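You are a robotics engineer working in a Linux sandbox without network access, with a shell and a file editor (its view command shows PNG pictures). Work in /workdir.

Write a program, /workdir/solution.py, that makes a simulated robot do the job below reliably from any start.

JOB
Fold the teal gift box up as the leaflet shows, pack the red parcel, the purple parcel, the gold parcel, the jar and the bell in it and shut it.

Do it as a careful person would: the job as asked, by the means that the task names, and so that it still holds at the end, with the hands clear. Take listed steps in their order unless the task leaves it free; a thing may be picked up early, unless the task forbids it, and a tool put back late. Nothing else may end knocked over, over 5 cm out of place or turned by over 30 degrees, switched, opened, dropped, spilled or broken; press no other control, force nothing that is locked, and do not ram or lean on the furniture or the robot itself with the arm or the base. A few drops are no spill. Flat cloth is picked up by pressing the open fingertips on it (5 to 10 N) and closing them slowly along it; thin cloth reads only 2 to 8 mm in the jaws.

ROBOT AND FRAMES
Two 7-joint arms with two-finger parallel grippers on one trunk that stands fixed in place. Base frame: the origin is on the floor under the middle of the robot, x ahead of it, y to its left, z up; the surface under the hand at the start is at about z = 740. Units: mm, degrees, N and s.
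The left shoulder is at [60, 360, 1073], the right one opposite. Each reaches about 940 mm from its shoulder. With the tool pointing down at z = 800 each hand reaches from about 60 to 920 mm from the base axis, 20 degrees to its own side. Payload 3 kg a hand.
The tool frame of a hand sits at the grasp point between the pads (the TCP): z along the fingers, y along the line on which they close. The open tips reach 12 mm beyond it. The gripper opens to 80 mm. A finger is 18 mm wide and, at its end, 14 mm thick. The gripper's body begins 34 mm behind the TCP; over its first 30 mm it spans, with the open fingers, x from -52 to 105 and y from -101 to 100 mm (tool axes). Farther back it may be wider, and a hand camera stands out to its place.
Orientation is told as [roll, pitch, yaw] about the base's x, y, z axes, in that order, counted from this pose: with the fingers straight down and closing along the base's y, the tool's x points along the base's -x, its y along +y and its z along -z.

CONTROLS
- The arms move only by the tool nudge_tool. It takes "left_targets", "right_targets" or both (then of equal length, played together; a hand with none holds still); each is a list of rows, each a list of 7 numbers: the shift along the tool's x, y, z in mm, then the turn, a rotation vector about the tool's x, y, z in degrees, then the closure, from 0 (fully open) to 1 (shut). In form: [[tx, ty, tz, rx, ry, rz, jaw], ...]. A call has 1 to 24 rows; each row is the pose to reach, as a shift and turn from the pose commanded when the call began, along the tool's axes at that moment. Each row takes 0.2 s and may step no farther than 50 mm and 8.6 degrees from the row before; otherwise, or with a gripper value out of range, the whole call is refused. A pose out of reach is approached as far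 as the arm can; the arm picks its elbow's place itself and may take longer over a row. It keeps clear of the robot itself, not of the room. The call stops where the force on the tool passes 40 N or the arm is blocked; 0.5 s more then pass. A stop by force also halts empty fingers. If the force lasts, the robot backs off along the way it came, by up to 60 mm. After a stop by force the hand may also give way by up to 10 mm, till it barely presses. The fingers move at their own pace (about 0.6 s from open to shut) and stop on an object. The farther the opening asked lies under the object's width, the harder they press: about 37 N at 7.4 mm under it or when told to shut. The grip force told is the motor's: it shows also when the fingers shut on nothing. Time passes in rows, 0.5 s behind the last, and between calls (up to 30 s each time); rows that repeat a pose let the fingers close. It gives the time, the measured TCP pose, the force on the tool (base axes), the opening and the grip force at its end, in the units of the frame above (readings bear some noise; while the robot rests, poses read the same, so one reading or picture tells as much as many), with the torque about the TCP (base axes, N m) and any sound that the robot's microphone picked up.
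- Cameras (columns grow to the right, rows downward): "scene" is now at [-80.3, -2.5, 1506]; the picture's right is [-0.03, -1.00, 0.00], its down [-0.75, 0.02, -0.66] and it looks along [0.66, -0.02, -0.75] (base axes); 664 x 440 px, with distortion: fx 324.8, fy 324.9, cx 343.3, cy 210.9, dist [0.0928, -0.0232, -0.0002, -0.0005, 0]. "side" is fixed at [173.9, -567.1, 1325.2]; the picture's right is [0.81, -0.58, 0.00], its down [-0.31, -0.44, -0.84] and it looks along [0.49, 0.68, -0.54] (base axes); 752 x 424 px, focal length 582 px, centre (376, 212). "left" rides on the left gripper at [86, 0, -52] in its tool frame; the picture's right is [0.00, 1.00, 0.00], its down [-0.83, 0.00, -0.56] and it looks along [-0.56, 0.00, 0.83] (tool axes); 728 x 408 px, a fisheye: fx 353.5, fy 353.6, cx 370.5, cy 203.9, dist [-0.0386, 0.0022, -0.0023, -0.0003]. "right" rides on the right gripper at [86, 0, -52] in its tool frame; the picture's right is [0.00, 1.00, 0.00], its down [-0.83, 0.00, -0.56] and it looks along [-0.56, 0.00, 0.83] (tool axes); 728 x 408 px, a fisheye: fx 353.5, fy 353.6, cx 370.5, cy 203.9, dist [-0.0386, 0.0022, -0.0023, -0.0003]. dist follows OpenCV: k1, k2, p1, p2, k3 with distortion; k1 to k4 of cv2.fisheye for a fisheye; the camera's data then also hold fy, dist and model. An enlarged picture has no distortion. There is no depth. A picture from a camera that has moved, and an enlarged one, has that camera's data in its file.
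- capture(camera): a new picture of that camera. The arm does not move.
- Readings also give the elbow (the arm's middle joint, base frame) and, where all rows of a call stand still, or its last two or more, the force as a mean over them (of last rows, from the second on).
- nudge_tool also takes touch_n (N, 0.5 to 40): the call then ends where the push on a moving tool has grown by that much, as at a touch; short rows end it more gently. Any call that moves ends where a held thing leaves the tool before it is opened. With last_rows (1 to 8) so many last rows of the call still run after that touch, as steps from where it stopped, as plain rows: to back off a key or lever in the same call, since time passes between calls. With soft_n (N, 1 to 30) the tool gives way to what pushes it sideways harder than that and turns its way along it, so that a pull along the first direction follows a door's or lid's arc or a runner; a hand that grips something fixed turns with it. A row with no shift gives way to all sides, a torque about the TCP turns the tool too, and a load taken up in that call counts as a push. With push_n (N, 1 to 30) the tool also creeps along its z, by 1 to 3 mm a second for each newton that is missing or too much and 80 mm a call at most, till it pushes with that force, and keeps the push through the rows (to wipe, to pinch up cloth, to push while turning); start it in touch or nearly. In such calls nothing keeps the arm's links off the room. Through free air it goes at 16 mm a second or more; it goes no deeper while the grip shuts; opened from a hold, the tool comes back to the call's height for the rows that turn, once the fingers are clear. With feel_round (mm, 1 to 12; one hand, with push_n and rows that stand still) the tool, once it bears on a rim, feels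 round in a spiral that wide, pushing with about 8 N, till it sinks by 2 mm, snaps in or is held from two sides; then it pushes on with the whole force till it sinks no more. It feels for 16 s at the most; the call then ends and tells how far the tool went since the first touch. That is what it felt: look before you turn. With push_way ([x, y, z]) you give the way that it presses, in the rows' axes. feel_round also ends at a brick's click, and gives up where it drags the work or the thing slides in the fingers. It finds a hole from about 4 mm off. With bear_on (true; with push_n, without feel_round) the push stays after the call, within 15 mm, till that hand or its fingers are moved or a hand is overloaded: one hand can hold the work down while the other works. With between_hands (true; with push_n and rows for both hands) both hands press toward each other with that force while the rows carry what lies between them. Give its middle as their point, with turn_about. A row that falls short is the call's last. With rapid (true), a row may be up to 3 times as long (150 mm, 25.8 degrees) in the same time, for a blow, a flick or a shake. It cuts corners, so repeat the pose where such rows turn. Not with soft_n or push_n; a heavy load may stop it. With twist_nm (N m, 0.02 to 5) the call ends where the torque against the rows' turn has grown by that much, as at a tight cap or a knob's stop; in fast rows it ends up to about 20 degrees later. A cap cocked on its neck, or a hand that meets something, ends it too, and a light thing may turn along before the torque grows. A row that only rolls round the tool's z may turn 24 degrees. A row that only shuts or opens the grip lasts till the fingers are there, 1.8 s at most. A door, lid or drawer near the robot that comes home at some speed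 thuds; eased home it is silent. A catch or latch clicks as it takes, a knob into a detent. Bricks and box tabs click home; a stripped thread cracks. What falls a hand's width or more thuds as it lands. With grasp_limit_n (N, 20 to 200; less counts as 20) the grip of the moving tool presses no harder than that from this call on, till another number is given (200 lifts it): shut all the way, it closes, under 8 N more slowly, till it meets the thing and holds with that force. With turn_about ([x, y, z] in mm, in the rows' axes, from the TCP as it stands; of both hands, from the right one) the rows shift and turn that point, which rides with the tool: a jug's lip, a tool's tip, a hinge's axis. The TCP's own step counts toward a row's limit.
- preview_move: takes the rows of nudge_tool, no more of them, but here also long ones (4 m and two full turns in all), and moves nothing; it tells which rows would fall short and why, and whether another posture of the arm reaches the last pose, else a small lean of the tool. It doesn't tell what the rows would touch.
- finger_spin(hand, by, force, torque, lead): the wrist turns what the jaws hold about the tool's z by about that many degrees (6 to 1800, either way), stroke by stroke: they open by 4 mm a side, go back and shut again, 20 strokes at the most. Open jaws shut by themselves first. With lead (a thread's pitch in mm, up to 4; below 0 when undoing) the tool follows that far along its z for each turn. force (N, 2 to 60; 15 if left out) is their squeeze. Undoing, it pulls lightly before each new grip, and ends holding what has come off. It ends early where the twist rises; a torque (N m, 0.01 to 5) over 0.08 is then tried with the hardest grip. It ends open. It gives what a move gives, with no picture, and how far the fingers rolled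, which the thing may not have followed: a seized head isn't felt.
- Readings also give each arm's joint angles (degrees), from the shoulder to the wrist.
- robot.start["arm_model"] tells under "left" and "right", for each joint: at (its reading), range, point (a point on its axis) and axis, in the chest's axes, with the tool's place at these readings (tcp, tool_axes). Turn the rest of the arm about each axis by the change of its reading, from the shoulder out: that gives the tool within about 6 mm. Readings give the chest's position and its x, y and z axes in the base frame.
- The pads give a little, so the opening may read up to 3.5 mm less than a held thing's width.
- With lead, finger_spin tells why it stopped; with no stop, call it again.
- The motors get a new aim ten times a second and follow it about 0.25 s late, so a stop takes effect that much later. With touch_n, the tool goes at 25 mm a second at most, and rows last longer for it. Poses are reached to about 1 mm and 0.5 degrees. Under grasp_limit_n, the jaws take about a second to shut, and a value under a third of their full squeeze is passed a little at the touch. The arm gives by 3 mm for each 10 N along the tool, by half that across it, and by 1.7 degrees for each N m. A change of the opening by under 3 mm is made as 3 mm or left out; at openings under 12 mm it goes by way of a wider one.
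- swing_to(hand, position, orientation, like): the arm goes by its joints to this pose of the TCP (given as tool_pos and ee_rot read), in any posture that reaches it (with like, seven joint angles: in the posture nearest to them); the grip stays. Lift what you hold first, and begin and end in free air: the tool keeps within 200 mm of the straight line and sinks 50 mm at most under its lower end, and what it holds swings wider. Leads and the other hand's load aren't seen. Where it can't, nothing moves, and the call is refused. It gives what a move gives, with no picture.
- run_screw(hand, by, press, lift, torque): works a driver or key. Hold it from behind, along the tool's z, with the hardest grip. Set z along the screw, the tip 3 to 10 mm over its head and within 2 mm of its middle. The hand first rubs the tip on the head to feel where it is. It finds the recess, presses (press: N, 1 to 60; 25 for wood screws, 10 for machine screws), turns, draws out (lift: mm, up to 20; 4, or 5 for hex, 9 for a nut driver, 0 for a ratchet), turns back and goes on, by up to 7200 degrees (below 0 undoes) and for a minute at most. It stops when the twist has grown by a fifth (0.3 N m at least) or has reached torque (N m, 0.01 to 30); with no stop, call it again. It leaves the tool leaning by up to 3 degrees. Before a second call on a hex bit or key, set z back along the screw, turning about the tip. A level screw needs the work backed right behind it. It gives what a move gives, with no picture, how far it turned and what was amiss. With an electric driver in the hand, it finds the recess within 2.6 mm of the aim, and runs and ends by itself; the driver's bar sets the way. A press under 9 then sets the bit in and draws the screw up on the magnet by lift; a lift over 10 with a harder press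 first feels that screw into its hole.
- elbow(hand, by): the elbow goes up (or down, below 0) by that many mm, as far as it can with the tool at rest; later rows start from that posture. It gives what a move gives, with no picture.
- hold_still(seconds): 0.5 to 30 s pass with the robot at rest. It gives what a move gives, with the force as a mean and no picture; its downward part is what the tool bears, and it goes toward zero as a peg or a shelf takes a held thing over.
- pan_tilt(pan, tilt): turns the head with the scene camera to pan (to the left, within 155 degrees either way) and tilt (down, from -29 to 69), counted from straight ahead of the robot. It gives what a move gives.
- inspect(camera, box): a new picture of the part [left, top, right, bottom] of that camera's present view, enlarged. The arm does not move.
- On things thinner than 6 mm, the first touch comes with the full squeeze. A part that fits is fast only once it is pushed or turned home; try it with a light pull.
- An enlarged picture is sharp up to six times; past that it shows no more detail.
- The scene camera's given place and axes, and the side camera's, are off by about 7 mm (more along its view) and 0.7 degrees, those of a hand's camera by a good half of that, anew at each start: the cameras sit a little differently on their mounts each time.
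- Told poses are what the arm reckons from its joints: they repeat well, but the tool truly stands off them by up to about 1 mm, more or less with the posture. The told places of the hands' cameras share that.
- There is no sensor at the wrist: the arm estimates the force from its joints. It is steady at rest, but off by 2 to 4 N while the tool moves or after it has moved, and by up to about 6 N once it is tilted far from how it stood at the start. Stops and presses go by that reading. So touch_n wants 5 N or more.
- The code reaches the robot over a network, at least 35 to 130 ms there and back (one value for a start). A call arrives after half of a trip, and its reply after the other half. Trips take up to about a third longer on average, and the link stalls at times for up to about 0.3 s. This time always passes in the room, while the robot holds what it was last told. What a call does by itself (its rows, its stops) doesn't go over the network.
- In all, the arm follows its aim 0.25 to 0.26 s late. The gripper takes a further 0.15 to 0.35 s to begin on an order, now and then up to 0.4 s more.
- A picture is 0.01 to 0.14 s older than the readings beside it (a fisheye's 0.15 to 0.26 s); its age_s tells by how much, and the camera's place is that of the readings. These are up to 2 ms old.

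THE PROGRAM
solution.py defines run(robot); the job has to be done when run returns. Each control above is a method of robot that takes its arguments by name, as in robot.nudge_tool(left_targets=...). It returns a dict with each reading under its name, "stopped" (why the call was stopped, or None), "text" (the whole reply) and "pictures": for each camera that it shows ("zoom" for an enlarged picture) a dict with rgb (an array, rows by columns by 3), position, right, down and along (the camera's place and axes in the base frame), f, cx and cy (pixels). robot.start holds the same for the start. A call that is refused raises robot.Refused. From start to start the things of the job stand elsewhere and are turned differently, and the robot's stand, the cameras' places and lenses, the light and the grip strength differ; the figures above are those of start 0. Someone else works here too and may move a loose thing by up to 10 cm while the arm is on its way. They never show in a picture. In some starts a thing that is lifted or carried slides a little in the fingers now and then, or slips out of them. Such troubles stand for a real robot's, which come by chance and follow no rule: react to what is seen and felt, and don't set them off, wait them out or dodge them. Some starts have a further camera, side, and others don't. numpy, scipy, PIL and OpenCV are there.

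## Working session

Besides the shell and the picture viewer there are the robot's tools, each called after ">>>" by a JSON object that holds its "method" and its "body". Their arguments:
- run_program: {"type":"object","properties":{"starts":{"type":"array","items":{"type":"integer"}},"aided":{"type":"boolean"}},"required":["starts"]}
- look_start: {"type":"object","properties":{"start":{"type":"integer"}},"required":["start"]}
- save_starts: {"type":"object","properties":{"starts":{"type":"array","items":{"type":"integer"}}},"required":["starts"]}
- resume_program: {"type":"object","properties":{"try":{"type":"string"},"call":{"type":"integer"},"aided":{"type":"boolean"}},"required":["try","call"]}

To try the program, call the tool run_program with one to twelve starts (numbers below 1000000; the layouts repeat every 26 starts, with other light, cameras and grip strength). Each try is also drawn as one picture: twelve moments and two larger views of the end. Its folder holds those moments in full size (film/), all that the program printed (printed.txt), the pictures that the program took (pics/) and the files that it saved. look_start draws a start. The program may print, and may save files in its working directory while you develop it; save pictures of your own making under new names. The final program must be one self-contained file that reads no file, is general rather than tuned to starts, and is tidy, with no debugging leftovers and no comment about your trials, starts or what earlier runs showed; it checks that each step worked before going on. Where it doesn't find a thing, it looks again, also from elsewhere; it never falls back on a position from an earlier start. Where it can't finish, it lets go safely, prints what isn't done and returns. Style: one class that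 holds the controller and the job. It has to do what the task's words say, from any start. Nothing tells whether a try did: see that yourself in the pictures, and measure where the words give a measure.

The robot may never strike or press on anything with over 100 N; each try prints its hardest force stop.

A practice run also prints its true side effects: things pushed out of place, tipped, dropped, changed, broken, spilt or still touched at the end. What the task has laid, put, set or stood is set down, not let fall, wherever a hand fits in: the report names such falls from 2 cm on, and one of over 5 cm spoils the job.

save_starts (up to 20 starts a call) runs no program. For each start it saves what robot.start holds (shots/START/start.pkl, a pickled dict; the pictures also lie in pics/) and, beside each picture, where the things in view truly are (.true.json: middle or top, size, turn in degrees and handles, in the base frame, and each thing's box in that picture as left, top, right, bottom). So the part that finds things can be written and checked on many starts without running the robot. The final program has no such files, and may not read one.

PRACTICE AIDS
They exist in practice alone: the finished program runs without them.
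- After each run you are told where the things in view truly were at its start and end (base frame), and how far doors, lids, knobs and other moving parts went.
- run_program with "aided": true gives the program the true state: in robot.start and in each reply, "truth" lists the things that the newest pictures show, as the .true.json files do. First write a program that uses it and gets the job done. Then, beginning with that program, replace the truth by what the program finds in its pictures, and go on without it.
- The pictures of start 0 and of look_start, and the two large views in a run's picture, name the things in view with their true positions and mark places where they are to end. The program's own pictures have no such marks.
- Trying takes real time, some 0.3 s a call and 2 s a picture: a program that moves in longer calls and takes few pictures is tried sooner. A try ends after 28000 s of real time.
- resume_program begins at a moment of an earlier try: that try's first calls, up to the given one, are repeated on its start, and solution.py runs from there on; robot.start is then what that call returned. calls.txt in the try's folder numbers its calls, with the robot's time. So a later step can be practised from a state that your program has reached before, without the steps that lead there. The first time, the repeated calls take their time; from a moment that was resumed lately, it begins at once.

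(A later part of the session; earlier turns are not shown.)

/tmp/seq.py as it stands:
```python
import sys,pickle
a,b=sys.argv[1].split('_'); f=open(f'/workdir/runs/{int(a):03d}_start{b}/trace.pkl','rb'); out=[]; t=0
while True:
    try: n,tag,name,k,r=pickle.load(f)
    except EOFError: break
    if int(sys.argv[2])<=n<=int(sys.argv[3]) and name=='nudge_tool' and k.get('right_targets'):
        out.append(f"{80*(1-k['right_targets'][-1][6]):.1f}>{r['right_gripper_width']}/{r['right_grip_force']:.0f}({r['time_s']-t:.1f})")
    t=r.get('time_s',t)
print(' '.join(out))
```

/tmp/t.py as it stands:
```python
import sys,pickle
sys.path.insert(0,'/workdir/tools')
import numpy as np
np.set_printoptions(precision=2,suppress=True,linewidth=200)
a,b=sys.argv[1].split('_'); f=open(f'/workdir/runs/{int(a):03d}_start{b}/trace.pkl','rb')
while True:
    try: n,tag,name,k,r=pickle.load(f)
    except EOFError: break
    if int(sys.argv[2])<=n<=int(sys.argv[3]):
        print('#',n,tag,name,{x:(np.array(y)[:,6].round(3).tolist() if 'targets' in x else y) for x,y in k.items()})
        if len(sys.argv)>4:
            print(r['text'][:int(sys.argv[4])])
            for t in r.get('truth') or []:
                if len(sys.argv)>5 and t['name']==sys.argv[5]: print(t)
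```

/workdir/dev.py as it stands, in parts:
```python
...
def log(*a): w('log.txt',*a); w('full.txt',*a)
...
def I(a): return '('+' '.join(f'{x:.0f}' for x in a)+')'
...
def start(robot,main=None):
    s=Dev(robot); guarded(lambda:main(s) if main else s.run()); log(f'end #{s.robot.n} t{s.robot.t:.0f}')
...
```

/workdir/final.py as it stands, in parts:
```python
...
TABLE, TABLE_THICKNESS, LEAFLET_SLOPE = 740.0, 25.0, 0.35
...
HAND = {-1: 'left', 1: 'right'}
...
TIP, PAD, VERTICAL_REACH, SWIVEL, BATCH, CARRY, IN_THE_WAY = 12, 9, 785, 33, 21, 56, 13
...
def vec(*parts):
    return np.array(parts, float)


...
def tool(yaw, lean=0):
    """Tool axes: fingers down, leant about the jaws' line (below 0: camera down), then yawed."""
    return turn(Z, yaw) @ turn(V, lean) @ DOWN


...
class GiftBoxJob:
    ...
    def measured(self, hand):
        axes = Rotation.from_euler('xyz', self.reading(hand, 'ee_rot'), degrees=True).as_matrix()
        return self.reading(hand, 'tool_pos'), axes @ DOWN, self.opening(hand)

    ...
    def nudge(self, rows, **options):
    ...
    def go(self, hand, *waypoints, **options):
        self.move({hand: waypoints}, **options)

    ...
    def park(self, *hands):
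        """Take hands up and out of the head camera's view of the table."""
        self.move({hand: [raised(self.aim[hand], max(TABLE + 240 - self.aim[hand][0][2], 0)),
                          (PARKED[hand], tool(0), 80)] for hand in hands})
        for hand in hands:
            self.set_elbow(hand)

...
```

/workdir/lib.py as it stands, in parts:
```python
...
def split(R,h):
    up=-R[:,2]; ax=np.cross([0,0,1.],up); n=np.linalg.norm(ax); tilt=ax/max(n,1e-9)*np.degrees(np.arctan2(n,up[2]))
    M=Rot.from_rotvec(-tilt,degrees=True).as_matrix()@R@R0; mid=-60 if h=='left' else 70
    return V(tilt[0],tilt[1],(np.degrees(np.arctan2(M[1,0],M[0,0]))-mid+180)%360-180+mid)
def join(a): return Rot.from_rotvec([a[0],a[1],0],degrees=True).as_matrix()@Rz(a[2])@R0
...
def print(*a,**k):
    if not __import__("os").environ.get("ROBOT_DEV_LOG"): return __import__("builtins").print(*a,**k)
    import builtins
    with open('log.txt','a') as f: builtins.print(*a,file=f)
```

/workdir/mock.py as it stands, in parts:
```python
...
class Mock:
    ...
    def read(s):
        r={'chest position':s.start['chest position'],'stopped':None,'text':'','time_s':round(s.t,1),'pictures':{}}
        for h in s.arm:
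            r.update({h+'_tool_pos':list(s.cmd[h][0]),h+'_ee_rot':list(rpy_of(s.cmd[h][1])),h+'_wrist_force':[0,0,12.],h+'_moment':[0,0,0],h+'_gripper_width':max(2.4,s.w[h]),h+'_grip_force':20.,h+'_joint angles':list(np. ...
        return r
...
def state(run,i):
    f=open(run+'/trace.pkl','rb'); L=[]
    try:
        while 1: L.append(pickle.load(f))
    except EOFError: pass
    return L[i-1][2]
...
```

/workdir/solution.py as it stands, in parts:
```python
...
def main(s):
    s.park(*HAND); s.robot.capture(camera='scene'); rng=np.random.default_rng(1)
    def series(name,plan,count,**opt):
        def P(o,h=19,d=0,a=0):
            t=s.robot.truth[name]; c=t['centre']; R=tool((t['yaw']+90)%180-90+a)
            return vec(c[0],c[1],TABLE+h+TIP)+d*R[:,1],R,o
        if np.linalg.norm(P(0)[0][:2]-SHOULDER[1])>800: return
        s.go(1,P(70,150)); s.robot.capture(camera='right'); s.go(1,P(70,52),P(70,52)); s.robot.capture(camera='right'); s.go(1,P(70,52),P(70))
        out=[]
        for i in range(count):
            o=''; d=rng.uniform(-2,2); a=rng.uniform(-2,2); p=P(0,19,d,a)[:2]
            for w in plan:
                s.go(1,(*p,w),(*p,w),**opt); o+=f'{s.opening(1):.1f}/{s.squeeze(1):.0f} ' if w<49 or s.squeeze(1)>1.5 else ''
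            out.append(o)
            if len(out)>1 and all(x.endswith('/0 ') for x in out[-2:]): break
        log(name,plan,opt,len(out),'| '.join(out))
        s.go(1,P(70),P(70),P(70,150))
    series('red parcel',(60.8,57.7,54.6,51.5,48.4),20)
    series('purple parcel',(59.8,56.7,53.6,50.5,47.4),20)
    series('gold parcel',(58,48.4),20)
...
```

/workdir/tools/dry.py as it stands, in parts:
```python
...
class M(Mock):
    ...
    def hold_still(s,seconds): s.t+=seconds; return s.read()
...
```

>>> {"method": "run_program", "body": {"starts": [21,73,38], "aided": true}}

```text
start 21: the program ran to its end; ended at 102 s after 82 calls; force stops 0; side effects: wish parcel red broken; wish parcel purple broken; wish parcel gold broken; picture: runs/082_start21/film.png
truly, at the start (base frame, mm): teal gift box middle [656.0, 169.0, 741.0], turned -29.0 degrees; red parcel middle [548.0, -86.0, 757.0], turned 163.0 degrees; teal gift box inside top [657.0, 171.0, 743.0], turned -29.0 degrees; purple parcel middle [646.0, -215.0, 757.0], turned -10.0 degrees; gold parcel middle [792.0, -71.0, 757.0], turned -147.0 degrees; jar middle [526.0, -219.0, 756.0], turned -113.0 degrees; bell middle [684.0, -89.0, 757.0], turned 24.0 degrees; teal gift box left side middle [530.0, 238.0, 741.0], turned to 0.0 degrees (shut 90.0, open 0.0); teal gift box left back ear middle [576.0, 323.0, 741.0], turned to 0.0 degrees (shut 90.0, open 0.0); teal gift box left front ear middle [482.0, 151.0, 741.0], turned to -0.0 degrees (shut 90.0, open 0.0); teal gift box back wall middle [703.0, 254.0, 741.0], turned to -0.0 degrees (shut 90.0, open 0.0); teal gift box front wall middle [610.0, 84.0, 741.0], turned to -0.0 degrees (shut 90.0, open 0.0); teal gift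 box left lid wing middle [630.0, 401.0, 741.0], turned to 0.0 degrees (shut 90.0, open 0.0); teal gift box wall top middle [597.0, 62.0, 741.0], turned to -0.0 degrees (shut 90.0, open 0.0); teal gift box inner wall middle [585.0, 39.0, 741.0], turned to 0.0 degrees (shut 90.0, open 0.0); teal gift box lid middle [747.0, 334.0, 741.0], turned to 0.0 degrees (shut 90.0, open 0.0)
truly, at the end (base frame, mm): teal gift box middle [656.0, 169.0, 741.0], turned -29.0 degrees; red parcel middle [548.0, -87.0, 757.0], turned 162.0 degrees; teal gift box inside top [657.0, 171.0, 743.0], turned -29.0 degrees; purple parcel middle [645.0, -220.0, 757.0], turned -10.0 degrees; gold parcel middle [791.0, -71.0, 757.0], turned -145.0 degrees; jar middle [526.0, -219.0, 756.0], turned -113.0 degrees; bell middle [684.0, -89.0, 757.0], turned 24.0 degrees; teal gift box right front ear middle [735.0, 13.0, 741.0], turned to -0.0 degrees (shut 90.0, open 0.0); teal gift box right side middle [783.0, 100.0, 741.0], turned to 0.0 degrees (shut 90.0, open 0.0); wish box leaflet middle [1004.0, 42.0, 873.0], turned -89.0 degrees; teal gift box inner wall middle [585.0, 39.0, 741.0], turned to 0.0 degrees (shut 90.0, open 0.0); teal gift box wall top middle [597.0, 62.0, 741.0], turned to -0.0 degrees (shut 90.0, open 0.0); teal gift box front wall middle [610.0, 84.0, 741.0], turned to -0.0 degrees (shut 90.0, open 0.0); rattle middle [523.0, 665.0, 780.0], turned -90.0 degrees; teal gift box right back ear middle [829.0, 184.0, 741.0], turned to 0.0 degrees (shut 90.0, open 0.0); red saddle middle [648.0, -345.0, 760.0], turned -5.0 degrees
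truly, parts that move: teal gift box left side turns from 90 (shut) to 0 (open) degrees: 0 at the start, 0 to 0 on the way, 0 at the end; teal gift box left back ear turns from 90 (shut) to 0 (open) degrees: 0 at the start, 0 to 0 on the way, 0 at the end; teal gift box left front ear turns from 90 (shut) to 0 (open) degrees: -0 at the start, -0 to -0 on the way, -0 at the end; teal gift box back wall turns from 90 (shut) to 0 (open) degrees: -0 at the start, -0 to -0 on the way, -0 at the end; teal gift box front wall turns from 90 (shut) to 0 (open) degrees: -0 at the start, -0 to -0 on the way, -0 at the end; teal gift box left lid wing turns from 90 (shut) to 0 (open) degrees: 0 at the start, 0 to 0 on the way, 0 at the end; teal gift box wall top turns from 90 (shut) to 0 (open) degrees: -0 at the start, -0 to -0 on the way, -0 at the end; teal gift box inner wall turns from 90 (shut) to 0 (open) degrees: 0 at the start, 0 to 0 on the way, 0 at the end

start 73: the program ran to its end; ended at 283 s after 227 calls; force stops 0; side effects: wish parcel gold broken; picture: runs/082_start73/film.png
truly, at the start (base frame, mm): teal gift box middle [656.0, 169.0, 741.0], turned -29.0 degrees; red parcel middle [548.0, -86.0, 757.0], turned 163.0 degrees; teal gift box inside top [657.0, 171.0, 743.0], turned -29.0 degrees; purple parcel middle [646.0, -215.0, 757.0], turned -10.0 degrees; gold parcel middle [792.0, -71.0, 757.0], turned -147.0 degrees; jar middle [526.0, -219.0, 756.0], turned -113.0 degrees; bell middle [684.0, -89.0, 757.0], turned 24.0 degrees; yellow seat middle [553.0, -345.0, 751.0], turned 3.0 degrees; red saddle middle [648.0, -345.0, 760.0], turned -5.0 degrees; red wheel with axle middle [568.0, -470.0, 768.0], turned -69.0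 degrees; red wheel with axle middle [648.0, -470.0, 768.0], turned -69.0 degrees; teal gift box left side middle [530.0, 238.0, 741.0], turned to 0.0 degrees (shut 90.0, open 0.0); teal gift box left front ear middle [482.0, 151.0, 741.0], turned to -0.0 degrees (shut 90.0, open 0.0); teal gift box left back ear middle [576.0, 323.0, 741.0], turned to 0.0 degrees (shut 90.0, open 0.0); teal gift box front wall middle [610.0, 84.0, 741.0], turned to -0.0 degrees (shut 90.0, open 0.0); wooden elephant middle [764.0, -452.0, 791.0], turned -86.0 degrees
truly, at the end (base frame, mm): teal gift box middle [656.0, 169.0, 741.0], turned -29.0 degrees; red parcel middle [547.0, -88.0, 757.0], turned 166.0 degrees; teal gift box inside top [657.0, 171.0, 743.0], turned -29.0 degrees; purple parcel middle [647.0, -210.0, 757.0], turned -6.0 degrees; gold parcel middle [791.0, -70.0, 757.0], turned -148.0 degrees; jar middle [526.0, -219.0, 756.0], turned -113.0 degrees; bell middle [684.0, -89.0, 757.0], turned 24.0 degrees; teal gift box right front ear middle [735.0, 13.0, 741.0], turned to -0.0 degrees (shut 90.0, open 0.0); teal gift box right side middle [783.0, 100.0, 741.0], turned to 0.0 degrees (shut 90.0, open 0.0); wish box leaflet middle [1004.0, 42.0, 873.0], turned -89.0 degrees; teal gift box inner wall middle [585.0, 39.0, 741.0], turned to 0.0 degrees (shut 90.0, open 0.0); teal gift box wall top middle [597.0, 62.0, 741.0], turned to -0.0 degrees (shut 90.0, open 0.0); teal gift box front wall middle [610.0, 84.0, 741.0], turned to -0.0 degrees (shut 90.0, open 0.0); rattle middle [523.0, 665.0, 780.0], turned -90.0 degrees; teal gift box right back ear middle [829.0, 184.0, 741.0], turned to 0.0 degrees (shut 90.0, open 0.0); red saddle middle [648.0, -345.0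, 760.0], turned -5.0 degrees
truly, parts that move: teal gift box left side turns from 90 (shut) to 0 (open) degrees: 0 at the start, 0 to 0 on the way, 0 at the end; teal gift box left front ear turns from 90 (shut) to 0 (open) degrees: -0 at the start, -0 to -0 on the way, -0 at the end; teal gift box left back ear turns from 90 (shut) to 0 (open) degrees: 0 at the start, 0 to 0 on the way, 0 at the end; teal gift box front wall turns from 90 (shut) to 0 (open) degrees: -0 at the start, -0 to -0 on the way, -0 at the end; teal gift box left lid wing turns from 90 (shut) to 0 (open) degrees: 0 at the start, 0 to 0 on the way, 0 at the end; teal gift box inner wall turns from 90 (shut) to 0 (open) degrees: 0 at the start, 0 to 0 on the way, 0 at the end; teal gift box wall top turns from 90 (shut) to 0 (open) degrees: -0 at the start, -0 to -0 on the way, -0 at the end; teal gift box right front ear turns from 90 (shut) to 0 (open) degrees: -0 at the start, -0 to -0 on the way, -0 at the end

start 38: the program ran to its end; ended at 81 s after 62 calls; force stops 0; side effects: wish parcel red broken; wish parcel purple broken; picture: runs/082_start38/film.png
truly, at the start (base frame, mm): teal gift box middle [601.0, 323.0, 741.0], turned 14.0 degrees; red parcel middle [496.0, 24.0, 757.0], turned -20.0 degrees; teal gift box inside top [601.0, 324.0, 743.0], turned 14.0 degrees; purple parcel middle [595.0, -87.0, 757.0], turned -45.0 degrees; gold parcel middle [774.0, 47.0, 757.0], turned -115.0 degrees; jar middle [817.0, -78.0, 756.0], turned 142.0 degrees; bell middle [698.0, -48.0, 757.0], turned -92.0 degrees; red saddle middle [598.0, -245.0, 760.0], turned -5.0 degrees; yellow seat middle [503.0, -245.0, 751.0], turned 3.0 degrees; teal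 gift box left side middle [462.0, 288.0, 741.0], turned to 0.0 degrees (shut 90.0, open 0.0); red wheel with axle middle [598.0, -370.0, 768.0], turned -69.0 degrees; teal gift box left front ear middle [486.0, 192.0, 741.0], turned to -0.0 degrees (shut 90.0, open 0.0); teal gift box left back ear middle [439.0, 381.0, 741.0], turned to 0.0 degrees (shut 90.0, open 0.0); wooden elephant middle [714.0, -351.0, 791.0], turned -86.0 degrees; red wheel with axle middle [518.0, -370.0, 768.0], turned -69.0 degrees; teal gift box front wall middle [625.0, 229.0, 741.0], turned to -0.0 degrees (shut 90.0, open 0.0)
truly, at the end (base frame, mm): teal gift box middle [601.0, 323.0, 741.0], turned 14.0 degrees; red parcel middle [496.0, 24.0, 757.0], turned -16.0 degrees; teal gift box inside top [601.0, 324.0, 743.0], turned 14.0 degrees; purple parcel middle [595.0, -86.0, 757.0], turned -45.0 degrees; gold parcel middle [774.0, 47.0, 757.0], turned -115.0 degrees; jar middle [817.0, -78.0, 756.0], turned 142.0 degrees; bell middle [698.0, -48.0, 757.0], turned -92.0 degrees; red saddle middle [598.0, -245.0, 760.0], turned -5.0 degrees; yellow seat middle [503.0, -245.0, 751.0], turned 3.0 degrees; red wheel with axle middle [598.0, -370.0, 768.0], turned -69.0 degrees; red wheel with axle middle [518.0, -370.0, 768.0], turned -69.0 degrees; wooden elephant middle [714.0, -351.0, 791.0], turned -86.0 degrees; teal gift box inner wall middle [637.0, 179.0, 741.0], turned to 0.0 degrees (shut 90.0, open 0.0); teal gift box lid flap middle [535.0, 590.0, 741.0], turned to 0.0 degrees (shut 90.0, open 0.0); teal gift box lid middle [556.0, 505.0, 741.0], turned to 0.0 degrees (shut 90.0, open 0.0); teal gift box left lid wing middle [425.0, 476.0, 741.0], turned to 0.0 degrees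 (shut 90.0, open 0.0)
truly, parts that move: teal gift box left side turns from 90 (shut) to 0 (open) degrees: 0 at the start, 0 to 0 on the way, 0 at the end; teal gift box left front ear turns from 90 (shut) to 0 (open) degrees: -0 at the start, -0 to -0 on the way, -0 at the end; teal gift box left back ear turns from 90 (shut) to 0 (open) degrees: 0 at the start, 0 to 0 on the way, 0 at the end; teal gift box front wall turns from 90 (shut) to 0 (open) degrees: -0 at the start, -0 to -0 on the way, -0 at the end; teal gift box lid flap turns from 90 (shut) to 0 (open) degrees: 0 at the start, 0 to 0 on the way, 0 at the end; teal gift box lid turns from 90 (shut) to 0 (open) degrees: 0 at the start, 0 to 0 on the way, 0 at the end; teal gift box left lid wing turns from 90 (shut) to 0 (open) degrees: 0 at the start, 0 to 0 on the way, 0 at the end; teal gift box back wall turns from 90 (shut) to 0 (open) degrees: -0 at the start, -0 to -0 on the way, -0 at the end
```

```bash
cd /workdir; grep -v STOP runs/082_start{21,73,38}/log.txt -h | cut -c1-330
```

```text
red parcel (60.8, 57.7, 54.6, 51.5, 48.4) {} 6 49.1/5 | 49.0/3 | 49.0/3 | 49.0/3 | 48.2/0 | 48.5/0 
purple parcel (59.8, 56.7, 53.6, 50.5, 47.4) {} 5 48.2/9 | 48.4/7 | 48.0/7 | 47.2/0 | 47.2/0 
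gold parcel (58, 48.4) {} 2 48.0/0 | 48.1/0 
end #82 t102
red parcel (60.8, 57.7, 54.6, 51.5, 48.4) {} 20 49.0/3 | 49.0/3 | 49.0/3 | 49.0/3 | 49.0/2 | 49.0/3 | 49.0/3 | 49.0/2 | 49.0/3 | 49.0/3 | 49.0/3 | 49.0/3 | 49.0/3 | 49.0/2 | 49.0/2 | 49.0/2 | 49.2/3 | 49.0/3 | 49.0/2 | 49.0/2 
purple parcel (59.8, 56.7, 53.6, 50.5, 47.4) {} 20 48.6/6 | 48.4/6 | 48.6/6 | 48.6/6 | 48.6/6 | 48.4/5 | 48.4/6 | 48.6/6 | 48.3/10 | 48.6/6 | 48.4/7 | 48.4/6 | 48.6/5 | 48.4/6 | 48.8/5 | 48.4/6 | 48.4/7 | 48.4/7 | 48.4/6 | 48.6/6 
gold parcel (58, 48.4) {} 2 48.4/0 | 48.4/0 
end #227 t283
red parcel (60.8, 57.7, 54.6, 51.5, 48.4) {} 4 49.0/4 | 45.6/30 | 48.0/0 | 48.0/0 
purple parcel (59.8, 56.7, 53.6, 50.5, 47.4) {} 5 48.3/8 | 48.4/8 | 48.6/5 | 47.9/0 | 47.9/0 
end #62 t81
```

```bash
cd /workdir; python - <<'EOF'
import numpy as np
rng=np.random.default_rng(1)
print(' '.join(f'{i}:({rng.uniform(-2,2):.1f},{rng.uniform(-2,2):.1f})' for i in range(42)))
EOF
python /tmp/seq.py 82_38 8 34; echo; python /tmp/seq.py 82_38 36 62; echo; python /tmp/seq.py 82_21 26 40;  python /tmp/seq.py 82_21 74 82; echo;  python /tmp/seq.py 82_73 219 227; python /tmp/t.py 82_38 14 20 3000 'red parcel' | grep -E "^#|right_wrist|right_tool|right_ee|'name'|right_mom" | paste -sd' ' | sed 's/# /\n#/g; s/right_//g' | cut -c1-330
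```

```text
0:(0.0,1.8) 1:(-1.4,1.8) 2:(-0.8,-0.3) 3:(1.3,-0.4) 4:(0.2,-1.9) 5:(1.0,0.2) 6:(-0.7,1.2) 7:(-0.8,-0.2) 8:(-1.5,-0.4) 9:(-1.2,-1.0) 10:(1.0,-0.9) 11:(-0.1,1.9) 12:(1.8,0.9) 13:(0.2,-0.9) 14:(-1.4,1.9) 15:(0.1,-1.5) 16:(0.5,1.1) 17:(0.5,1.7) 18:(-1.8,0.1) 19:(-0.2,-1.8) 20:(0.6,1.4) 21:(0.4,-1.0) 22:(1.4,0.0) 23:(0.0,1.0) 24:(-1.4,1.3) 25:(0.7,1.1) 26:(-1.2,1.2) 27:(-1.2,-1.7) 28:(1.4,1.4) 29:(1.5,-0.1) 30:(-0.9,-2.0) 31:(0.6,0.9) 32:(1.3,-0.9) 33:(-1.1,0.6) 34:(1.2,1.9) 35:(-1.4,-0.1) 36:(1.6,-0.3) 37:(0.4,-1.9) 38:(0.7,1.7) 39:(1.3,1.5) 40:(0.6,-1.0) 41:(1.1,-1.2)
70.0>70.0/0(1.2) 60.8>61.0/0(1.0) 57.7>58.0/0(1.6) 54.6>55.0/0(1.5) 51.5>52.0/0(1.0) 48.4>49.0/4(1.6) 60.8>60.9/0(1.5) 57.7>57.9/0(1.6) 54.6>54.9/0(1.0) 51.5>51.9/0(1.6) 48.4>45.6/30(1.0) 60.8>61.0/0(1.1) 57.7>58.0/0(1.0) 54.6>55.0/0(1.1) 51.5>52.0/0(1.5) 48.4>48.0/0(1.6) 60.8>61.0/0(1.0) 57.7>58.0/0(1.1) 54.6>55.0/0(1.5) 51.5>52.0/0(1.6) 48.4>48.0/0(1.5) 70.0>70.0/0(1.9) 70.0>70.0/0(1.5) 70.0>70.0/0(1.5)

59.8>60.0/0(1.6) 56.7>57.0/0(1.0) 53.6>54.0/0(1.0) 50.5>50.2/1(1.6) 47.4>48.3/8(1.3) 59.8>59.3/0(1.6) 56.7>56.3/0(1.0) 53.6>53.4/0(1.6) 50.5>50.3/0(1.1) 47.4>48.4/8(1.5) 59.8>59.4/0(1.1) 56.7>56.4/0(1.5) 53.6>53.4/0(1.6) 50.5>50.4/0(1.0) 47.4>48.6/5(1.1) 59.8>59.6/0(1.5) 56.7>56.6/0(1.0) 53.6>53.6/0(1.1) 50.5>50.6/0(1.5) 47.4>43.1/22(1.8) 47.4>47.9/0(0.8) 59.8>59.8/0(1.5) 56.7>56.8/0(1.1) 53.6>53.8/0(1.1) 50.5>50.8/0(1.5) 47.4>47.9/0(1.1) 70.0>69.8/0(1.8)

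57.7>57.8/0(1.5) 54.6>55.0/0(1.0) 51.5>51.8/0(1.5) 48.4>49.0/3(1.5) 60.8>61.0/0(1.4) 57.7>57.8/0(1.5) 54.6>55.0/0(1.5) 51.5>51.8/0(1.5) 48.4>48.2/0(1.5) 60.8>60.5/0(0.9) 57.7>57.5/0(1.5) 54.6>54.5/0(1.0) 51.5>51.5/0(1.0) 48.4>48.5/0(1.4) 70.0>70.6/0(1.8)
70.0>70.2/0(1.4) 70.0>70.2/0(1.2) 58.0>58.2/0(1.0) 48.4>43.6/18(1.2) 48.4>48.0/0(0.8) 58.0>58.0/0(0.9) 48.4>48.1/0(1.4) 70.0>70.1/0(1.8)

70.0>69.6/0(1.5) 70.0>69.6/0(1.3) 58.0>57.6/0(1.0) 48.4>45.1/18(1.2) 48.4>48.4/0(0.8) 58.0>58.3/0(1.0) 48.4>48.4/0(1.4) 70.0>70.3/0(1.8)

#14 - nudge_tool {'targets': [0.395, 0.395]} tool_pos: [496.1, 24.3, 771.1] ee_rot: [-0.2, 0.0, -18.3] wrist_force: [0.0, -1.2, 1.5] moment: [0.1, -0.15, -0.03] {'name': 'red parcel', 'centre': [496.0, 24.0, 757.0], 'size': [101.0, 50.0, 34.0], 'yaw': -18.0, 'tilt': 0, 'foot_top_z': [740.0, 774.0]} 
#15 - nudge_tool {'targets': [0.24, 0.24]} tool_pos: [495.3, 23.0, 770.9] ee_rot: [-0.2, 0.0, -16.5] wrist_force: [0.8, 0.2, 0.7] moment: [-0.06, -0.08, 0.02] {'name': 'red parcel', 'centre': [495.0, 23.0, 757.0], 'size': [101.0, 50.0, 34.0], 'yaw': -17.0, 'tilt': 0, 'foot_top_z': [740.0, 774.0]} 
#16 - nudge_tool {'targets': [0.279, 0.279]} tool_pos: [495.3, 22.9, 770.9] ee_rot: [-0.2, 0.0, -16.0] wrist_force: [0.1, 0.1, 0.1] moment: [0.09, -0.09, -0.02] {'name': 'red parcel', 'centre': [495.0, 23.0, 757.0], 'size': [101.0, 50.0, 34.0], 'yaw': -17.0, 'tilt': 0, 'foot_top_z': [740.0, 774.0]} 
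#17 - nudge_tool {'targets': [0.318, 0.318]} tool_pos: [495.3, 22.9, 770.9] ee_rot: [-0.2, 0.0, -16.0] wrist_force: [0.2, 0.1, 0.1] moment: [0.09, -0.09, -0.02] {'name': 'red parcel', 'centre': [495.0, 23.0, 757.0], 'size': [101.0, 50.0, 34.0], 'yaw': -17.0, 'tilt': 0, 'foot_top_z': [740.0, 774.0]} 
#18 - nudge_tool {'targets': [0.356, 0.356]} tool_pos: [495.3, 22.9, 770.9] ee_rot: [-0.2, 0.0, -16.0] wrist_force: [0.1, 0.2, 0.2] moment: [0.09, -0.11, -0.02] {'name': 'red parcel', 'centre': [495.0, 23.0, 757.0], 'size': [101.0, 50.0, 34.0], 'yaw': -17.0, 'tilt': 0, 'foot_top_z': [740.0, 774.0]} 
#19 - nudge_tool {'targets': [0.395, 0.395]} tool_pos: [495.3, 22.9, 771.0] ee_rot: [-0.2, 0.0, -16.0] wrist_force: [0.2, 0.2, 0.3] moment: [0.09, -0.11, -0.02] {'name': 'red parcel', 'centre': [495.0, 23.0, 757.0], 'size': [101.0, 50.0, 34.0], 'yaw': -16.0, 'tilt': 0, 'foot_top_z': [740.0, 774.0]} 
#20 - nudge_tool {'targets': [0.24, 0.24]} tool_pos: [494.7, 22.2, 771.0] ee_rot: [-0.2, 0.0, -16.0] wrist_force: [-0.6, 0.2, -0.1] moment: [0.05, -0.13, 0.02] {'name': 'red parcel', 'centre': [495.0, 23.0, 757.0], 'size': [101.0, 50.0, 34.0], 'yaw': -16.0, 'tilt': 0, 'foot_top_z': [740.0, 774.0]}
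```

```bash
cd /workdir; python - <<'EOF'
s=open('solution.py').read()
i=s.index("    series('red"); j=s.index("def run")
s=s[:i]+"""    series('red parcel',(60,51.3,54.6,49.6,53,47.5),30)
    series('purple parcel',(60,51.3,54.6,48.2),30)
    series('gold parcel',(60,51.3,54.6,49.6,53,46.5),30)
"""+s[j:]
open('solution.py','w').write(s)
EOF
```

```text
(no output)
```

>>> {"method": "run_program", "body": {"starts": [21,38], "aided": true}}

```text
start 21: the program ran to its end; ended at 303 s after 230 calls; force stops 0; side effects: wish parcel red broken; wish parcel purple broken; picture: runs/083_start21/film.png
truly, at the start (base frame, mm): teal gift box middle [656.0, 169.0, 741.0], turned -29.0 degrees; red parcel middle [548.0, -86.0, 757.0], turned 163.0 degrees; teal gift box inside top [657.0, 171.0, 743.0], turned -29.0 degrees; purple parcel middle [646.0, -215.0, 757.0], turned -10.0 degrees; gold parcel middle [792.0, -71.0, 757.0], turned -147.0 degrees; jar middle [526.0, -219.0, 756.0], turned -113.0 degrees; bell middle [684.0, -89.0, 757.0], turned 24.0 degrees; teal gift box left side middle [530.0, 238.0, 741.0], turned to 0.0 degrees (shut 90.0, open 0.0); teal gift box left back ear middle [576.0, 323.0, 741.0], turned to 0.0 degrees (shut 90.0, open 0.0); teal gift box left front ear middle [482.0, 151.0, 741.0], turned to -0.0 degrees (shut 90.0, open 0.0); teal gift box back wall middle [703.0, 254.0, 741.0], turned to -0.0 degrees (shut 90.0, open 0.0); teal gift box front wall middle [610.0, 84.0, 741.0], turned to -0.0 degrees (shut 90.0, open 0.0); teal gift box left lid wing middle [630.0, 401.0, 741.0], turned to 0.0 degrees (shut 90.0, open 0.0); teal gift box wall top middle [597.0, 62.0, 741.0], turned to -0.0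 degrees (shut 90.0, open 0.0); teal gift box inner wall middle [585.0, 39.0, 741.0], turned to 0.0 degrees (shut 90.0, open 0.0); teal gift box lid middle [747.0, 334.0, 741.0], turned to 0.0 degrees (shut 90.0, open 0.0)
truly, at the end (base frame, mm): teal gift box middle [656.0, 169.0, 741.0], turned -29.0 degrees; red parcel middle [547.0, -87.0, 757.0], turned 165.0 degrees; teal gift box inside top [657.0, 171.0, 743.0], turned -29.0 degrees; purple parcel middle [646.0, -214.0, 757.0], turned -10.0 degrees; gold parcel middle [792.0, -68.0, 757.0], turned -141.0 degrees; jar middle [526.0, -219.0, 756.0], turned -113.0 degrees; bell middle [684.0, -89.0, 757.0], turned 24.0 degrees; teal gift box right front ear middle [735.0, 13.0, 741.0], turned to -0.0 degrees (shut 90.0, open 0.0); teal gift box right side middle [783.0, 100.0, 741.0], turned to 0.0 degrees (shut 90.0, open 0.0); wish box leaflet middle [1004.0, 42.0, 873.0], turned -89.0 degrees; teal gift box inner wall middle [585.0, 39.0, 741.0], turned to 0.0 degrees (shut 90.0, open 0.0); teal gift box wall top middle [597.0, 62.0, 741.0], turned to -0.0 degrees (shut 90.0, open 0.0); teal gift box front wall middle [610.0, 84.0, 741.0], turned to -0.0 degrees (shut 90.0, open 0.0); teal gift box right back ear middle [829.0, 184.0, 741.0], turned to 0.0 degrees (shut 90.0, open 0.0); rattle middle [523.0, 665.0, 780.0], turned -90.0 degrees; red saddle middle [648.0, -345.0, 760.0], turned -5.0 degrees
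truly, parts that move: teal gift box left side turns from 90 (shut) to 0 (open) degrees: 0 at the start, 0 to 0 on the way, 0 at the end; teal gift box left back ear turns from 90 (shut) to 0 (open) degrees: 0 at the start, 0 to 0 on the way, 0 at the end; teal gift box left front ear turns from 90 (shut) to 0 (open) degrees: -0 at the start, -0 to -0 on the way, -0 at the end; teal gift box back wall turns from 90 (shut) to 0 (open) degrees: -0 at the start, -0 to -0 on the way, -0 at the end; teal gift box front wall turns from 90 (shut) to 0 (open) degrees: -0 at the start, -0 to -0 on the way, -0 at the end; teal gift box left lid wing turns from 90 (shut) to 0 (open) degrees: 0 at the start, 0 to 0 on the way, 0 at the end; teal gift box wall top turns from 90 (shut) to 0 (open) degrees: -0 at the start, -0 to -0 on the way, -0 at the end; teal gift box inner wall turns from 90 (shut) to 0 (open) degrees: 0 at the start, 0 to 0 on the way, 0 at the end

start 38: the program ran to its end; ended at 60 s after 44 calls; force stops 0; side effects: wish parcel red broken; wish parcel purple broken; picture: runs/083_start38/film.png
truly, at the start (base frame, mm): teal gift box middle [601.0, 323.0, 741.0], turned 14.0 degrees; red parcel middle [496.0, 24.0, 757.0], turned -20.0 degrees; teal gift box inside top [601.0, 324.0, 743.0], turned 14.0 degrees; purple parcel middle [595.0, -87.0, 757.0], turned -45.0 degrees; gold parcel middle [774.0, 47.0, 757.0], turned -115.0 degrees; jar middle [817.0, -78.0, 756.0], turned 142.0 degrees; bell middle [698.0, -48.0, 757.0], turned -92.0 degrees; red saddle middle [598.0, -245.0, 760.0], turned -5.0 degrees; yellow seat middle [503.0, -245.0, 751.0], turned 3.0 degrees; teal gift box left side middle [462.0, 288.0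, 741.0], turned to 0.0 degrees (shut 90.0, open 0.0); red wheel with axle middle [598.0, -370.0, 768.0], turned -69.0 degrees; teal gift box left front ear middle [486.0, 192.0, 741.0], turned to -0.0 degrees (shut 90.0, open 0.0); teal gift box left back ear middle [439.0, 381.0, 741.0], turned to 0.0 degrees (shut 90.0, open 0.0); wooden elephant middle [714.0, -351.0, 791.0], turned -86.0 degrees; red wheel with axle middle [518.0, -370.0, 768.0], turned -69.0 degrees; teal gift box front wall middle [625.0, 229.0, 741.0], turned to -0.0 degrees (shut 90.0, open 0.0)
truly, at the end (base frame, mm): teal gift box middle [601.0, 323.0, 741.0], turned 14.0 degrees; red parcel middle [496.0, 23.0, 757.0], turned -18.0 degrees; teal gift box inside top [601.0, 324.0, 743.0], turned 14.0 degrees; purple parcel middle [596.0, -86.0, 757.0], turned -45.0 degrees; gold parcel middle [774.0, 47.0, 757.0], turned -115.0 degrees; jar middle [817.0, -78.0, 756.0], turned 142.0 degrees; bell middle [698.0, -48.0, 757.0], turned -92.0 degrees; red saddle middle [598.0, -245.0, 760.0], turned -5.0 degrees; yellow seat middle [503.0, -245.0, 751.0], turned 3.0 degrees; red wheel with axle middle [598.0, -370.0, 768.0], turned -69.0 degrees; red wheel with axle middle [518.0, -370.0, 768.0], turned -69.0 degrees; wooden elephant middle [714.0, -351.0, 791.0], turned -86.0 degrees; teal gift box inner wall middle [637.0, 179.0, 741.0], turned to 0.0 degrees (shut 90.0, open 0.0); teal gift box lid flap middle [535.0, 590.0, 741.0], turned to 0.0 degrees (shut 90.0, open 0.0); teal gift box lid middle [556.0, 505.0, 741.0], turned to 0.0 degrees (shut 90.0, open 0.0); teal gift box left lid wing middle [425.0, 476.0, 741.0], turned to 0.0 degrees (shut 90.0, open 0.0)
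truly, parts that move: teal gift box left side turns from 90 (shut) to 0 (open) degrees: 0 at the start, 0 to 0 on the way, 0 at the end; teal gift box left front ear turns from 90 (shut) to 0 (open) degrees: -0 at the start, -0 to -0 on the way, -0 at the end; teal gift box left back ear turns from 90 (shut) to 0 (open) degrees: 0 at the start, 0 to 0 on the way, 0 at the end; teal gift box front wall turns from 90 (shut) to 0 (open) degrees: -0 at the start, -0 to -0 on the way, -0 at the end; teal gift box lid flap turns from 90 (shut) to 0 (open) degrees: 0 at the start, 0 to 0 on the way, 0 at the end; teal gift box lid turns from 90 (shut) to 0 (open) degrees: 0 at the start, 0 to 0 on the way, 0 at the end; teal gift box left lid wing turns from 90 (shut) to 0 (open) degrees: 0 at the start, 0 to 0 on the way, 0 at the end; teal gift box back wall turns from 90 (shut) to 0 (open) degrees: -0 at the start, -0 to -0 on the way, -0 at the end
```

```bash
cd /workdir; grep -v STOP runs/083_start{21,38}/log.txt -h | cut -c1-500
```

```text
red parcel (60, 51.3, 54.6, 49.6, 53, 47.5) {} 3 49.0/6 49.0/7 | 48.8/6 47.8/0 | 47.8/0 
purple parcel (60, 51.3, 54.6, 48.2) {} 2 48.5/0 | 48.5/0 
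gold parcel (60, 51.3, 54.6, 49.6, 53, 46.5) {} 30 50.0/2 48.0/9 | 47.9/11 | 47.8/12 | 47.8/9 | 47.8/9 | 47.6/10 | 47.5/11 | 47.8/9 | 47.6/10 | 47.9/8 | 47.8/11 | 47.6/10 | 47.8/9 | 47.8/9 | 47.8/9 | 47.6/11 | 47.6/9 | 47.8/10 | 47.8/9 | 47.8/9 | 47.8/9 | 47.6/10 | 47.8/11 | 47.8/9 | 47.6/11 | 47.8/10 | 47.8/9 | 47.8/10 | 47.8/9 | 47.8/9 
end #230 t303
red parcel (60, 51.3, 54.6, 49.6, 53, 47.5) {} 3 49.0/6 48.7/8 | 50.0/2 47.5/0 | 47.5/0 
purple parcel (60, 51.3, 54.6, 48.2) {} 2 48.1/0 | 48.1/0 
end #44 t60
```

```bash
cd /workdir; cat > solution.py <<'EOF'
import sys; sys.path.insert(0,'/workdir')
from dev import *
def main(s):
    s.park(*HAND); s.robot.capture(camera='scene'); rng=np.random.default_rng(1); r=s.robot.r
    p=r.preview_move(right_targets=[[0,0,1,0,0,0,0]]); log(list(p))
    poll=(lambda:r.preview_move(right_targets=[[0,0,1,0,0,0,0]])) if 'right_gripper_width' in p else (lambda:r.capture(camera='side' if 'side' in s.robot.start['pictures'] else 'scene'))
    def series(name,order,count):
        def P(o,h=19,d=0,a=0):
            t=s.robot.truth[name]; c=t['centre']; R=tool((t['yaw']+90)%180-90+a)
            return vec(c[0],c[1],TABLE+h+TIP)+d*R[:,1],R,o
        s.go(1,P(70,150)); s.robot.capture(camera='right'); s.go(1,P(70,52),P(70,52)); s.robot.capture(camera='right'); s.go(1,P(70,52),P(70))
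        for i in range(count):
            d=rng.uniform(-2,2); a=rng.uniform(-2,2); p=P(0,19,d,a)[:2]
            s.go(1,(*p,80),(*p,80)); t0=s.state['time_s']
            s.nudge({1:[(p[0]+1.2*p[1][:,0],p[1],order)]}); out=[s.state]+[poll() for _ in range(7)]
            log(name,order,' '.join(f"{o['time_s']-t0:.1f}:{o['right_gripper_width']}/{o['right_grip_force']:.0f}" for o in out))
            if out[-1]['right_grip_force']<1: break
        s.go(1,P(70),P(70),P(70,150))
    series('red parcel',48.2,8)
    series('purple parcel',46,10)
def run(robot): start(robot,main)
EOF
```

```text
(no output)
```

>>> {"method": "run_program", "body": {"starts": [38], "aided": true}}

```text
start 38: the program ran to its end; ended at 16 s after 19 calls; force stops 0; side effects: wish parcel red is still touched; picture: runs/084_start38/film.png
truly, at the start (base frame, mm): teal gift box middle [601.0, 323.0, 741.0], turned 14.0 degrees; red parcel middle [496.0, 24.0, 757.0], turned -20.0 degrees; teal gift box inside top [601.0, 324.0, 743.0], turned 14.0 degrees; purple parcel middle [595.0, -87.0, 757.0], turned -45.0 degrees; gold parcel middle [774.0, 47.0, 757.0], turned -115.0 degrees; jar middle [817.0, -78.0, 756.0], turned 142.0 degrees; bell middle [698.0, -48.0, 757.0], turned -92.0 degrees; red saddle middle [598.0, -245.0, 760.0], turned -5.0 degrees; yellow seat middle [503.0, -245.0, 751.0], turned 3.0 degrees; teal gift box left side middle [462.0, 288.0, 741.0], turned to 0.0 degrees (shut 90.0, open 0.0); red wheel with axle middle [598.0, -370.0, 768.0], turned -69.0 degrees; teal gift box left front ear middle [486.0, 192.0, 741.0], turned to -0.0 degrees (shut 90.0, open 0.0); teal gift box left back ear middle [439.0, 381.0, 741.0], turned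 to 0.0 degrees (shut 90.0, open 0.0); wooden elephant middle [714.0, -351.0, 791.0], turned -86.0 degrees; red wheel with axle middle [518.0, -370.0, 768.0], turned -69.0 degrees; teal gift box front wall middle [625.0, 229.0, 741.0], turned to -0.0 degrees (shut 90.0, open 0.0)
truly, at the end (base frame, mm): teal gift box middle [601.0, 323.0, 741.0], turned 14.0 degrees; red parcel middle [496.0, 24.0, 757.0], turned -18.0 degrees; teal gift box inside top [601.0, 324.0, 743.0], turned 14.0 degrees; purple parcel middle [595.0, -87.0, 757.0], turned -45.0 degrees; gold parcel middle [774.0, 47.0, 757.0], turned -115.0 degrees; jar middle [817.0, -78.0, 756.0], turned 142.0 degrees; bell middle [698.0, -48.0, 757.0], turned -92.0 degrees; teal gift box left front ear middle [486.0, 192.0, 741.0], turned to -0.0 degrees (shut 90.0, open 0.0); teal gift box inner wall middle [637.0, 179.0, 741.0], turned to 0.0 degrees (shut 90.0, open 0.0); teal gift box wall top middle [631.0, 204.0, 741.0], turned to -0.0 degrees (shut 90.0, open 0.0); teal gift box front wall middle [625.0, 229.0, 741.0], turned to -0.0 degrees (shut 90.0, open 0.0); teal gift box left side middle [462.0, 288.0, 741.0], turned to 0.0 degrees (shut 90.0, open 0.0); yellow seat middle [503.0, -245.0, 751.0], turned 3.0 degrees; red saddle middle [598.0, -245.0, 760.0], turned -5.0 degrees; teal gift box lid flap middle [535.0, 590.0, 741.0], turned to 0.0 degrees (shut 90.0, open 0.0); teal gift box lid middle [556.0, 505.0, 741.0], turned to 0.0 degrees (shut 90.0, open 0.0)
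truly, parts that move: teal gift box left side turns from 90 (shut) to 0 (open) degrees: 0 at the start, 0 to 0 on the way, 0 at the end; teal gift box left front ear turns from 90 (shut) to 0 (open) degrees: -0 at the start, -0 to -0 on the way, -0 at the end; teal gift box left back ear turns from 90 (shut) to 0 (open) degrees: 0 at the start, 0 to 0 on the way, 0 at the end; teal gift box front wall turns from 90 (shut) to 0 (open) degrees: -0 at the start, -0 to -0 on the way, -0 at the end; teal gift box lid flap turns from 90 (shut) to 0 (open) degrees: 0 at the start, 0 to 0 on the way, 0 at the end; teal gift box lid turns from 90 (shut) to 0 (open) degrees: 0 at the start, 0 to 0 on the way, 0 at the end; teal gift box left lid wing turns from 90 (shut) to 0 (open) degrees: 0 at the start, 0 to 0 on the way, 0 at the end; teal gift box back wall turns from 90 (shut) to 0 (open) degrees: -0 at the start, -0 to -0 on the way, -0 at the end
EXCEPTION ^^^^^^^^^^^^^^^^^^^^^^^^^^^^^^^^^^^^^^^^^^^^^^^^^^^^^^^^^^^^^^^^^^^^^^^
  File "solution.py", line 16, in <genexpr>
    log(name,order,' '.join(f"{o['time_s']-t0:.1f}:{o['right_gripper_width']}/{o['right_grip_force']:.0f}" for o in out))
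                               ~^^^^^^^^^^
KeyError: 'time_s'
```

```bash
cd /workdir; cat runs/084_start38/log.txt | cut -c1-200
```

```text
['stopped', 'text', 'every row is in reach', 'truth', 'pictures']
recent call last):
  File "/workdir/dev.py", line 84, in guarded
    try: f()
         ~^^
  File "/workdir/dev.py", line 87, in <lambda>
    s=Dev(robot); guarded(lambda:main(s) if main else s.run()); log(f'end #{s.robot.n} t{s.robot.t:.0f}')
                                 ~~~~^^^
  File "solution.py", line 19, in main
    series('red parcel',48.2,8)
    ~~~~~~^^^^^^^^^^^^^^^^^^^^^
  File "solution.py", line 16, in series
    log(name,order,' '.join(f"{o['time_s']-t0:.1f}:{o['right_gripper_width']}/{o['right_grip_force']:.0f}" for o in out))
                   ~~~~~~~~^^^^^^^^^^^^^^^^^^^^^^^^^^^^^^^^^^^^^^^^^^^^^^^^^^^^^^^^^^^^^^^^^^^^^^^^^^^^^^^^^^^^^^^^^^^^^
  File "solution.py", line 16, in <genexpr>
    log(name,order,' '.join(f"{o['time_s']-t0:.1f}:{o['right_gripper_width']}/{o['right_grip_force']:.0f}" for o in out))
                               ~^^^^^^^^^^
KeyError: 'time_s'

end #11 t15
```

```bash
cd /workdir; cat > solution.py <<'EOF'
import sys; sys.path.insert(0,'/workdir')
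from dev import *
def main(s):
    s.park(*HAND); s.robot.capture(camera='scene'); rng=np.random.default_rng(1); r=s.robot.r
    def series(name,order,count):
        def P(o,h=19,d=0,a=0):
            t=s.robot.truth[name]; c=t['centre']; R=tool((t['yaw']+90)%180-90+a)
            return vec(c[0],c[1],TABLE+h+TIP)+d*R[:,1],R,o
        s.go(1,P(70,150)); s.robot.capture(camera='right'); s.go(1,P(70,52),P(70,52)); s.robot.capture(camera='right'); s.go(1,P(70,52),P(70))
        lines=[]
        for i in range(count):
            d=rng.uniform(-2,2); a=rng.uniform(-2,2); p=P(0,19,d,a)[:2]
            s.go(1,(*p,80),(*p,80)); t0=s.state['time_s']
            if order:
                s.nudge({1:[(p[0]+1.2*p[1][:,0],p[1],order)]}); out=[s.state]+[r.hold_still(seconds=0.5) for _ in range(2)]
                lines.append(' '.join(f"{o['right_gripper_width']}/{o['right_grip_force']:.0f}" for o in out))
                if out[-1]['right_grip_force']<1: break
            else:
                o=s.state=s.robot.finger_spin(hand='right',by=-6,force=6,lead=-0.1); s.aim[1]=s.measured(1)
                log(f"{o['time_s']-t0:.1f}s {o['right_gripper_width']}/{o['right_grip_force']:.0f}",I(s.aim[1][0]-p[0]),o['text'].split('\n')[-1][:200],'|',o['text'].split('\n')[-2][:100],s.robot.truth[name]['centre'])
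        log(name,order,' | '.join(lines))
        s.go(1,P(70),P(70),P(70,150))
    series('red parcel',48.2,25)
    series('purple parcel',0,3)
    series('purple parcel',46,40)
def run(robot): start(robot,main)
EOF
```

```text
(no output)
```

>>> {"method": "run_program", "body": {"starts": [38], "aided": true}}

```text
start 38: the program ran to its end; ended at 372 s after 288 calls; force stops 0; side effects: none; picture: runs/085_start38/film.png
truly, at the start (base frame, mm): teal gift box middle [601.0, 323.0, 741.0], turned 14.0 degrees; red parcel middle [496.0, 24.0, 757.0], turned -20.0 degrees; teal gift box inside top [601.0, 324.0, 743.0], turned 14.0 degrees; purple parcel middle [595.0, -87.0, 757.0], turned -45.0 degrees; gold parcel middle [774.0, 47.0, 757.0], turned -115.0 degrees; jar middle [817.0, -78.0, 756.0], turned 142.0 degrees; bell middle [698.0, -48.0, 757.0], turned -92.0 degrees; red saddle middle [598.0, -245.0, 760.0], turned -5.0 degrees; yellow seat middle [503.0, -245.0, 751.0], turned 3.0 degrees; teal gift box left side middle [462.0, 288.0, 741.0], turned to 0.0 degrees (shut 90.0, open 0.0); red wheel with axle middle [598.0, -370.0, 768.0], turned -69.0 degrees; teal gift box left front ear middle [486.0, 192.0, 741.0], turned to -0.0 degrees (shut 90.0, open 0.0); teal gift box left back ear middle [439.0, 381.0, 741.0], turned to 0.0 degrees (shut 90.0, open 0.0); wooden elephant middle [714.0, -351.0, 791.0], turned -86.0 degrees; red wheel with axle middle [518.0, -370.0, 768.0], turned -69.0 degrees; teal gift box front wall middle [625.0, 229.0, 741.0], turned to -0.0 degrees (shut 90.0, open 0.0)
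truly, at the end (base frame, mm): teal gift box middle [601.0, 323.0, 741.0], turned 14.0 degrees; red parcel middle [528.0, 19.0, 757.0], turned -12.0 degrees; teal gift box inside top [601.0, 324.0, 743.0], turned 14.0 degrees; purple parcel middle [646.0, -92.0, 757.0], turned -35.0 degrees; gold parcel middle [774.0, 47.0, 757.0], turned -115.0 degrees; jar middle [817.0, -78.0, 756.0], turned 142.0 degrees; bell middle [698.0, -48.0, 757.0], turned -92.0 degrees; red saddle middle [598.0, -245.0, 760.0], turned -5.0 degrees; yellow seat middle [503.0, -245.0, 751.0], turned 3.0 degrees; red wheel with axle middle [598.0, -370.0, 768.0], turned -69.0 degrees; wooden elephant middle [714.0, -351.0, 791.0], turned -86.0 degrees; red wheel with axle middle [518.0, -370.0, 768.0], turned -69.0 degrees; teal gift box inner wall middle [637.0, 179.0, 741.0], turned to 0.0 degrees (shut 90.0, open 0.0); teal gift box lid flap middle [535.0, 590.0, 741.0], turned to 0.0 degrees (shut 90.0, open 0.0); teal gift box lid middle [556.0, 505.0, 741.0], turned to 0.0 degrees (shut 90.0, open 0.0); teal gift box left lid wing middle [425.0, 476.0, 741.0], turned to 0.0 degrees (shut 90.0, open 0.0)
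truly, parts that move: teal gift box left side turns from 90 (shut) to 0 (open) degrees: 0 at the start, 0 to 0 on the way, 0 at the end; teal gift box left front ear turns from 90 (shut) to 0 (open) degrees: -0 at the start, -0 to -0 on the way, -0 at the end; teal gift box left back ear turns from 90 (shut) to 0 (open) degrees: 0 at the start, 0 to 0 on the way, 0 at the end; teal gift box front wall turns from 90 (shut) to 0 (open) degrees: -0 at the start, -0 to -0 on the way, -0 at the end; teal gift box lid flap turns from 90 (shut) to 0 (open) degrees: 0 at the start, 0 to 0 on the way, 0 at the end; teal gift box lid turns from 90 (shut) to 0 (open) degrees: 0 at the start, 0 to 0 on the way, 0 at the end; teal gift box left lid wing turns from 90 (shut) to 0 (open) degrees: 0 at the start, 0 to 0 on the way, 0 at the end; teal gift box back wall turns from 90 (shut) to 0 (open) degrees: -0 at the start, -0 to -0 on the way, -0 at the end
```

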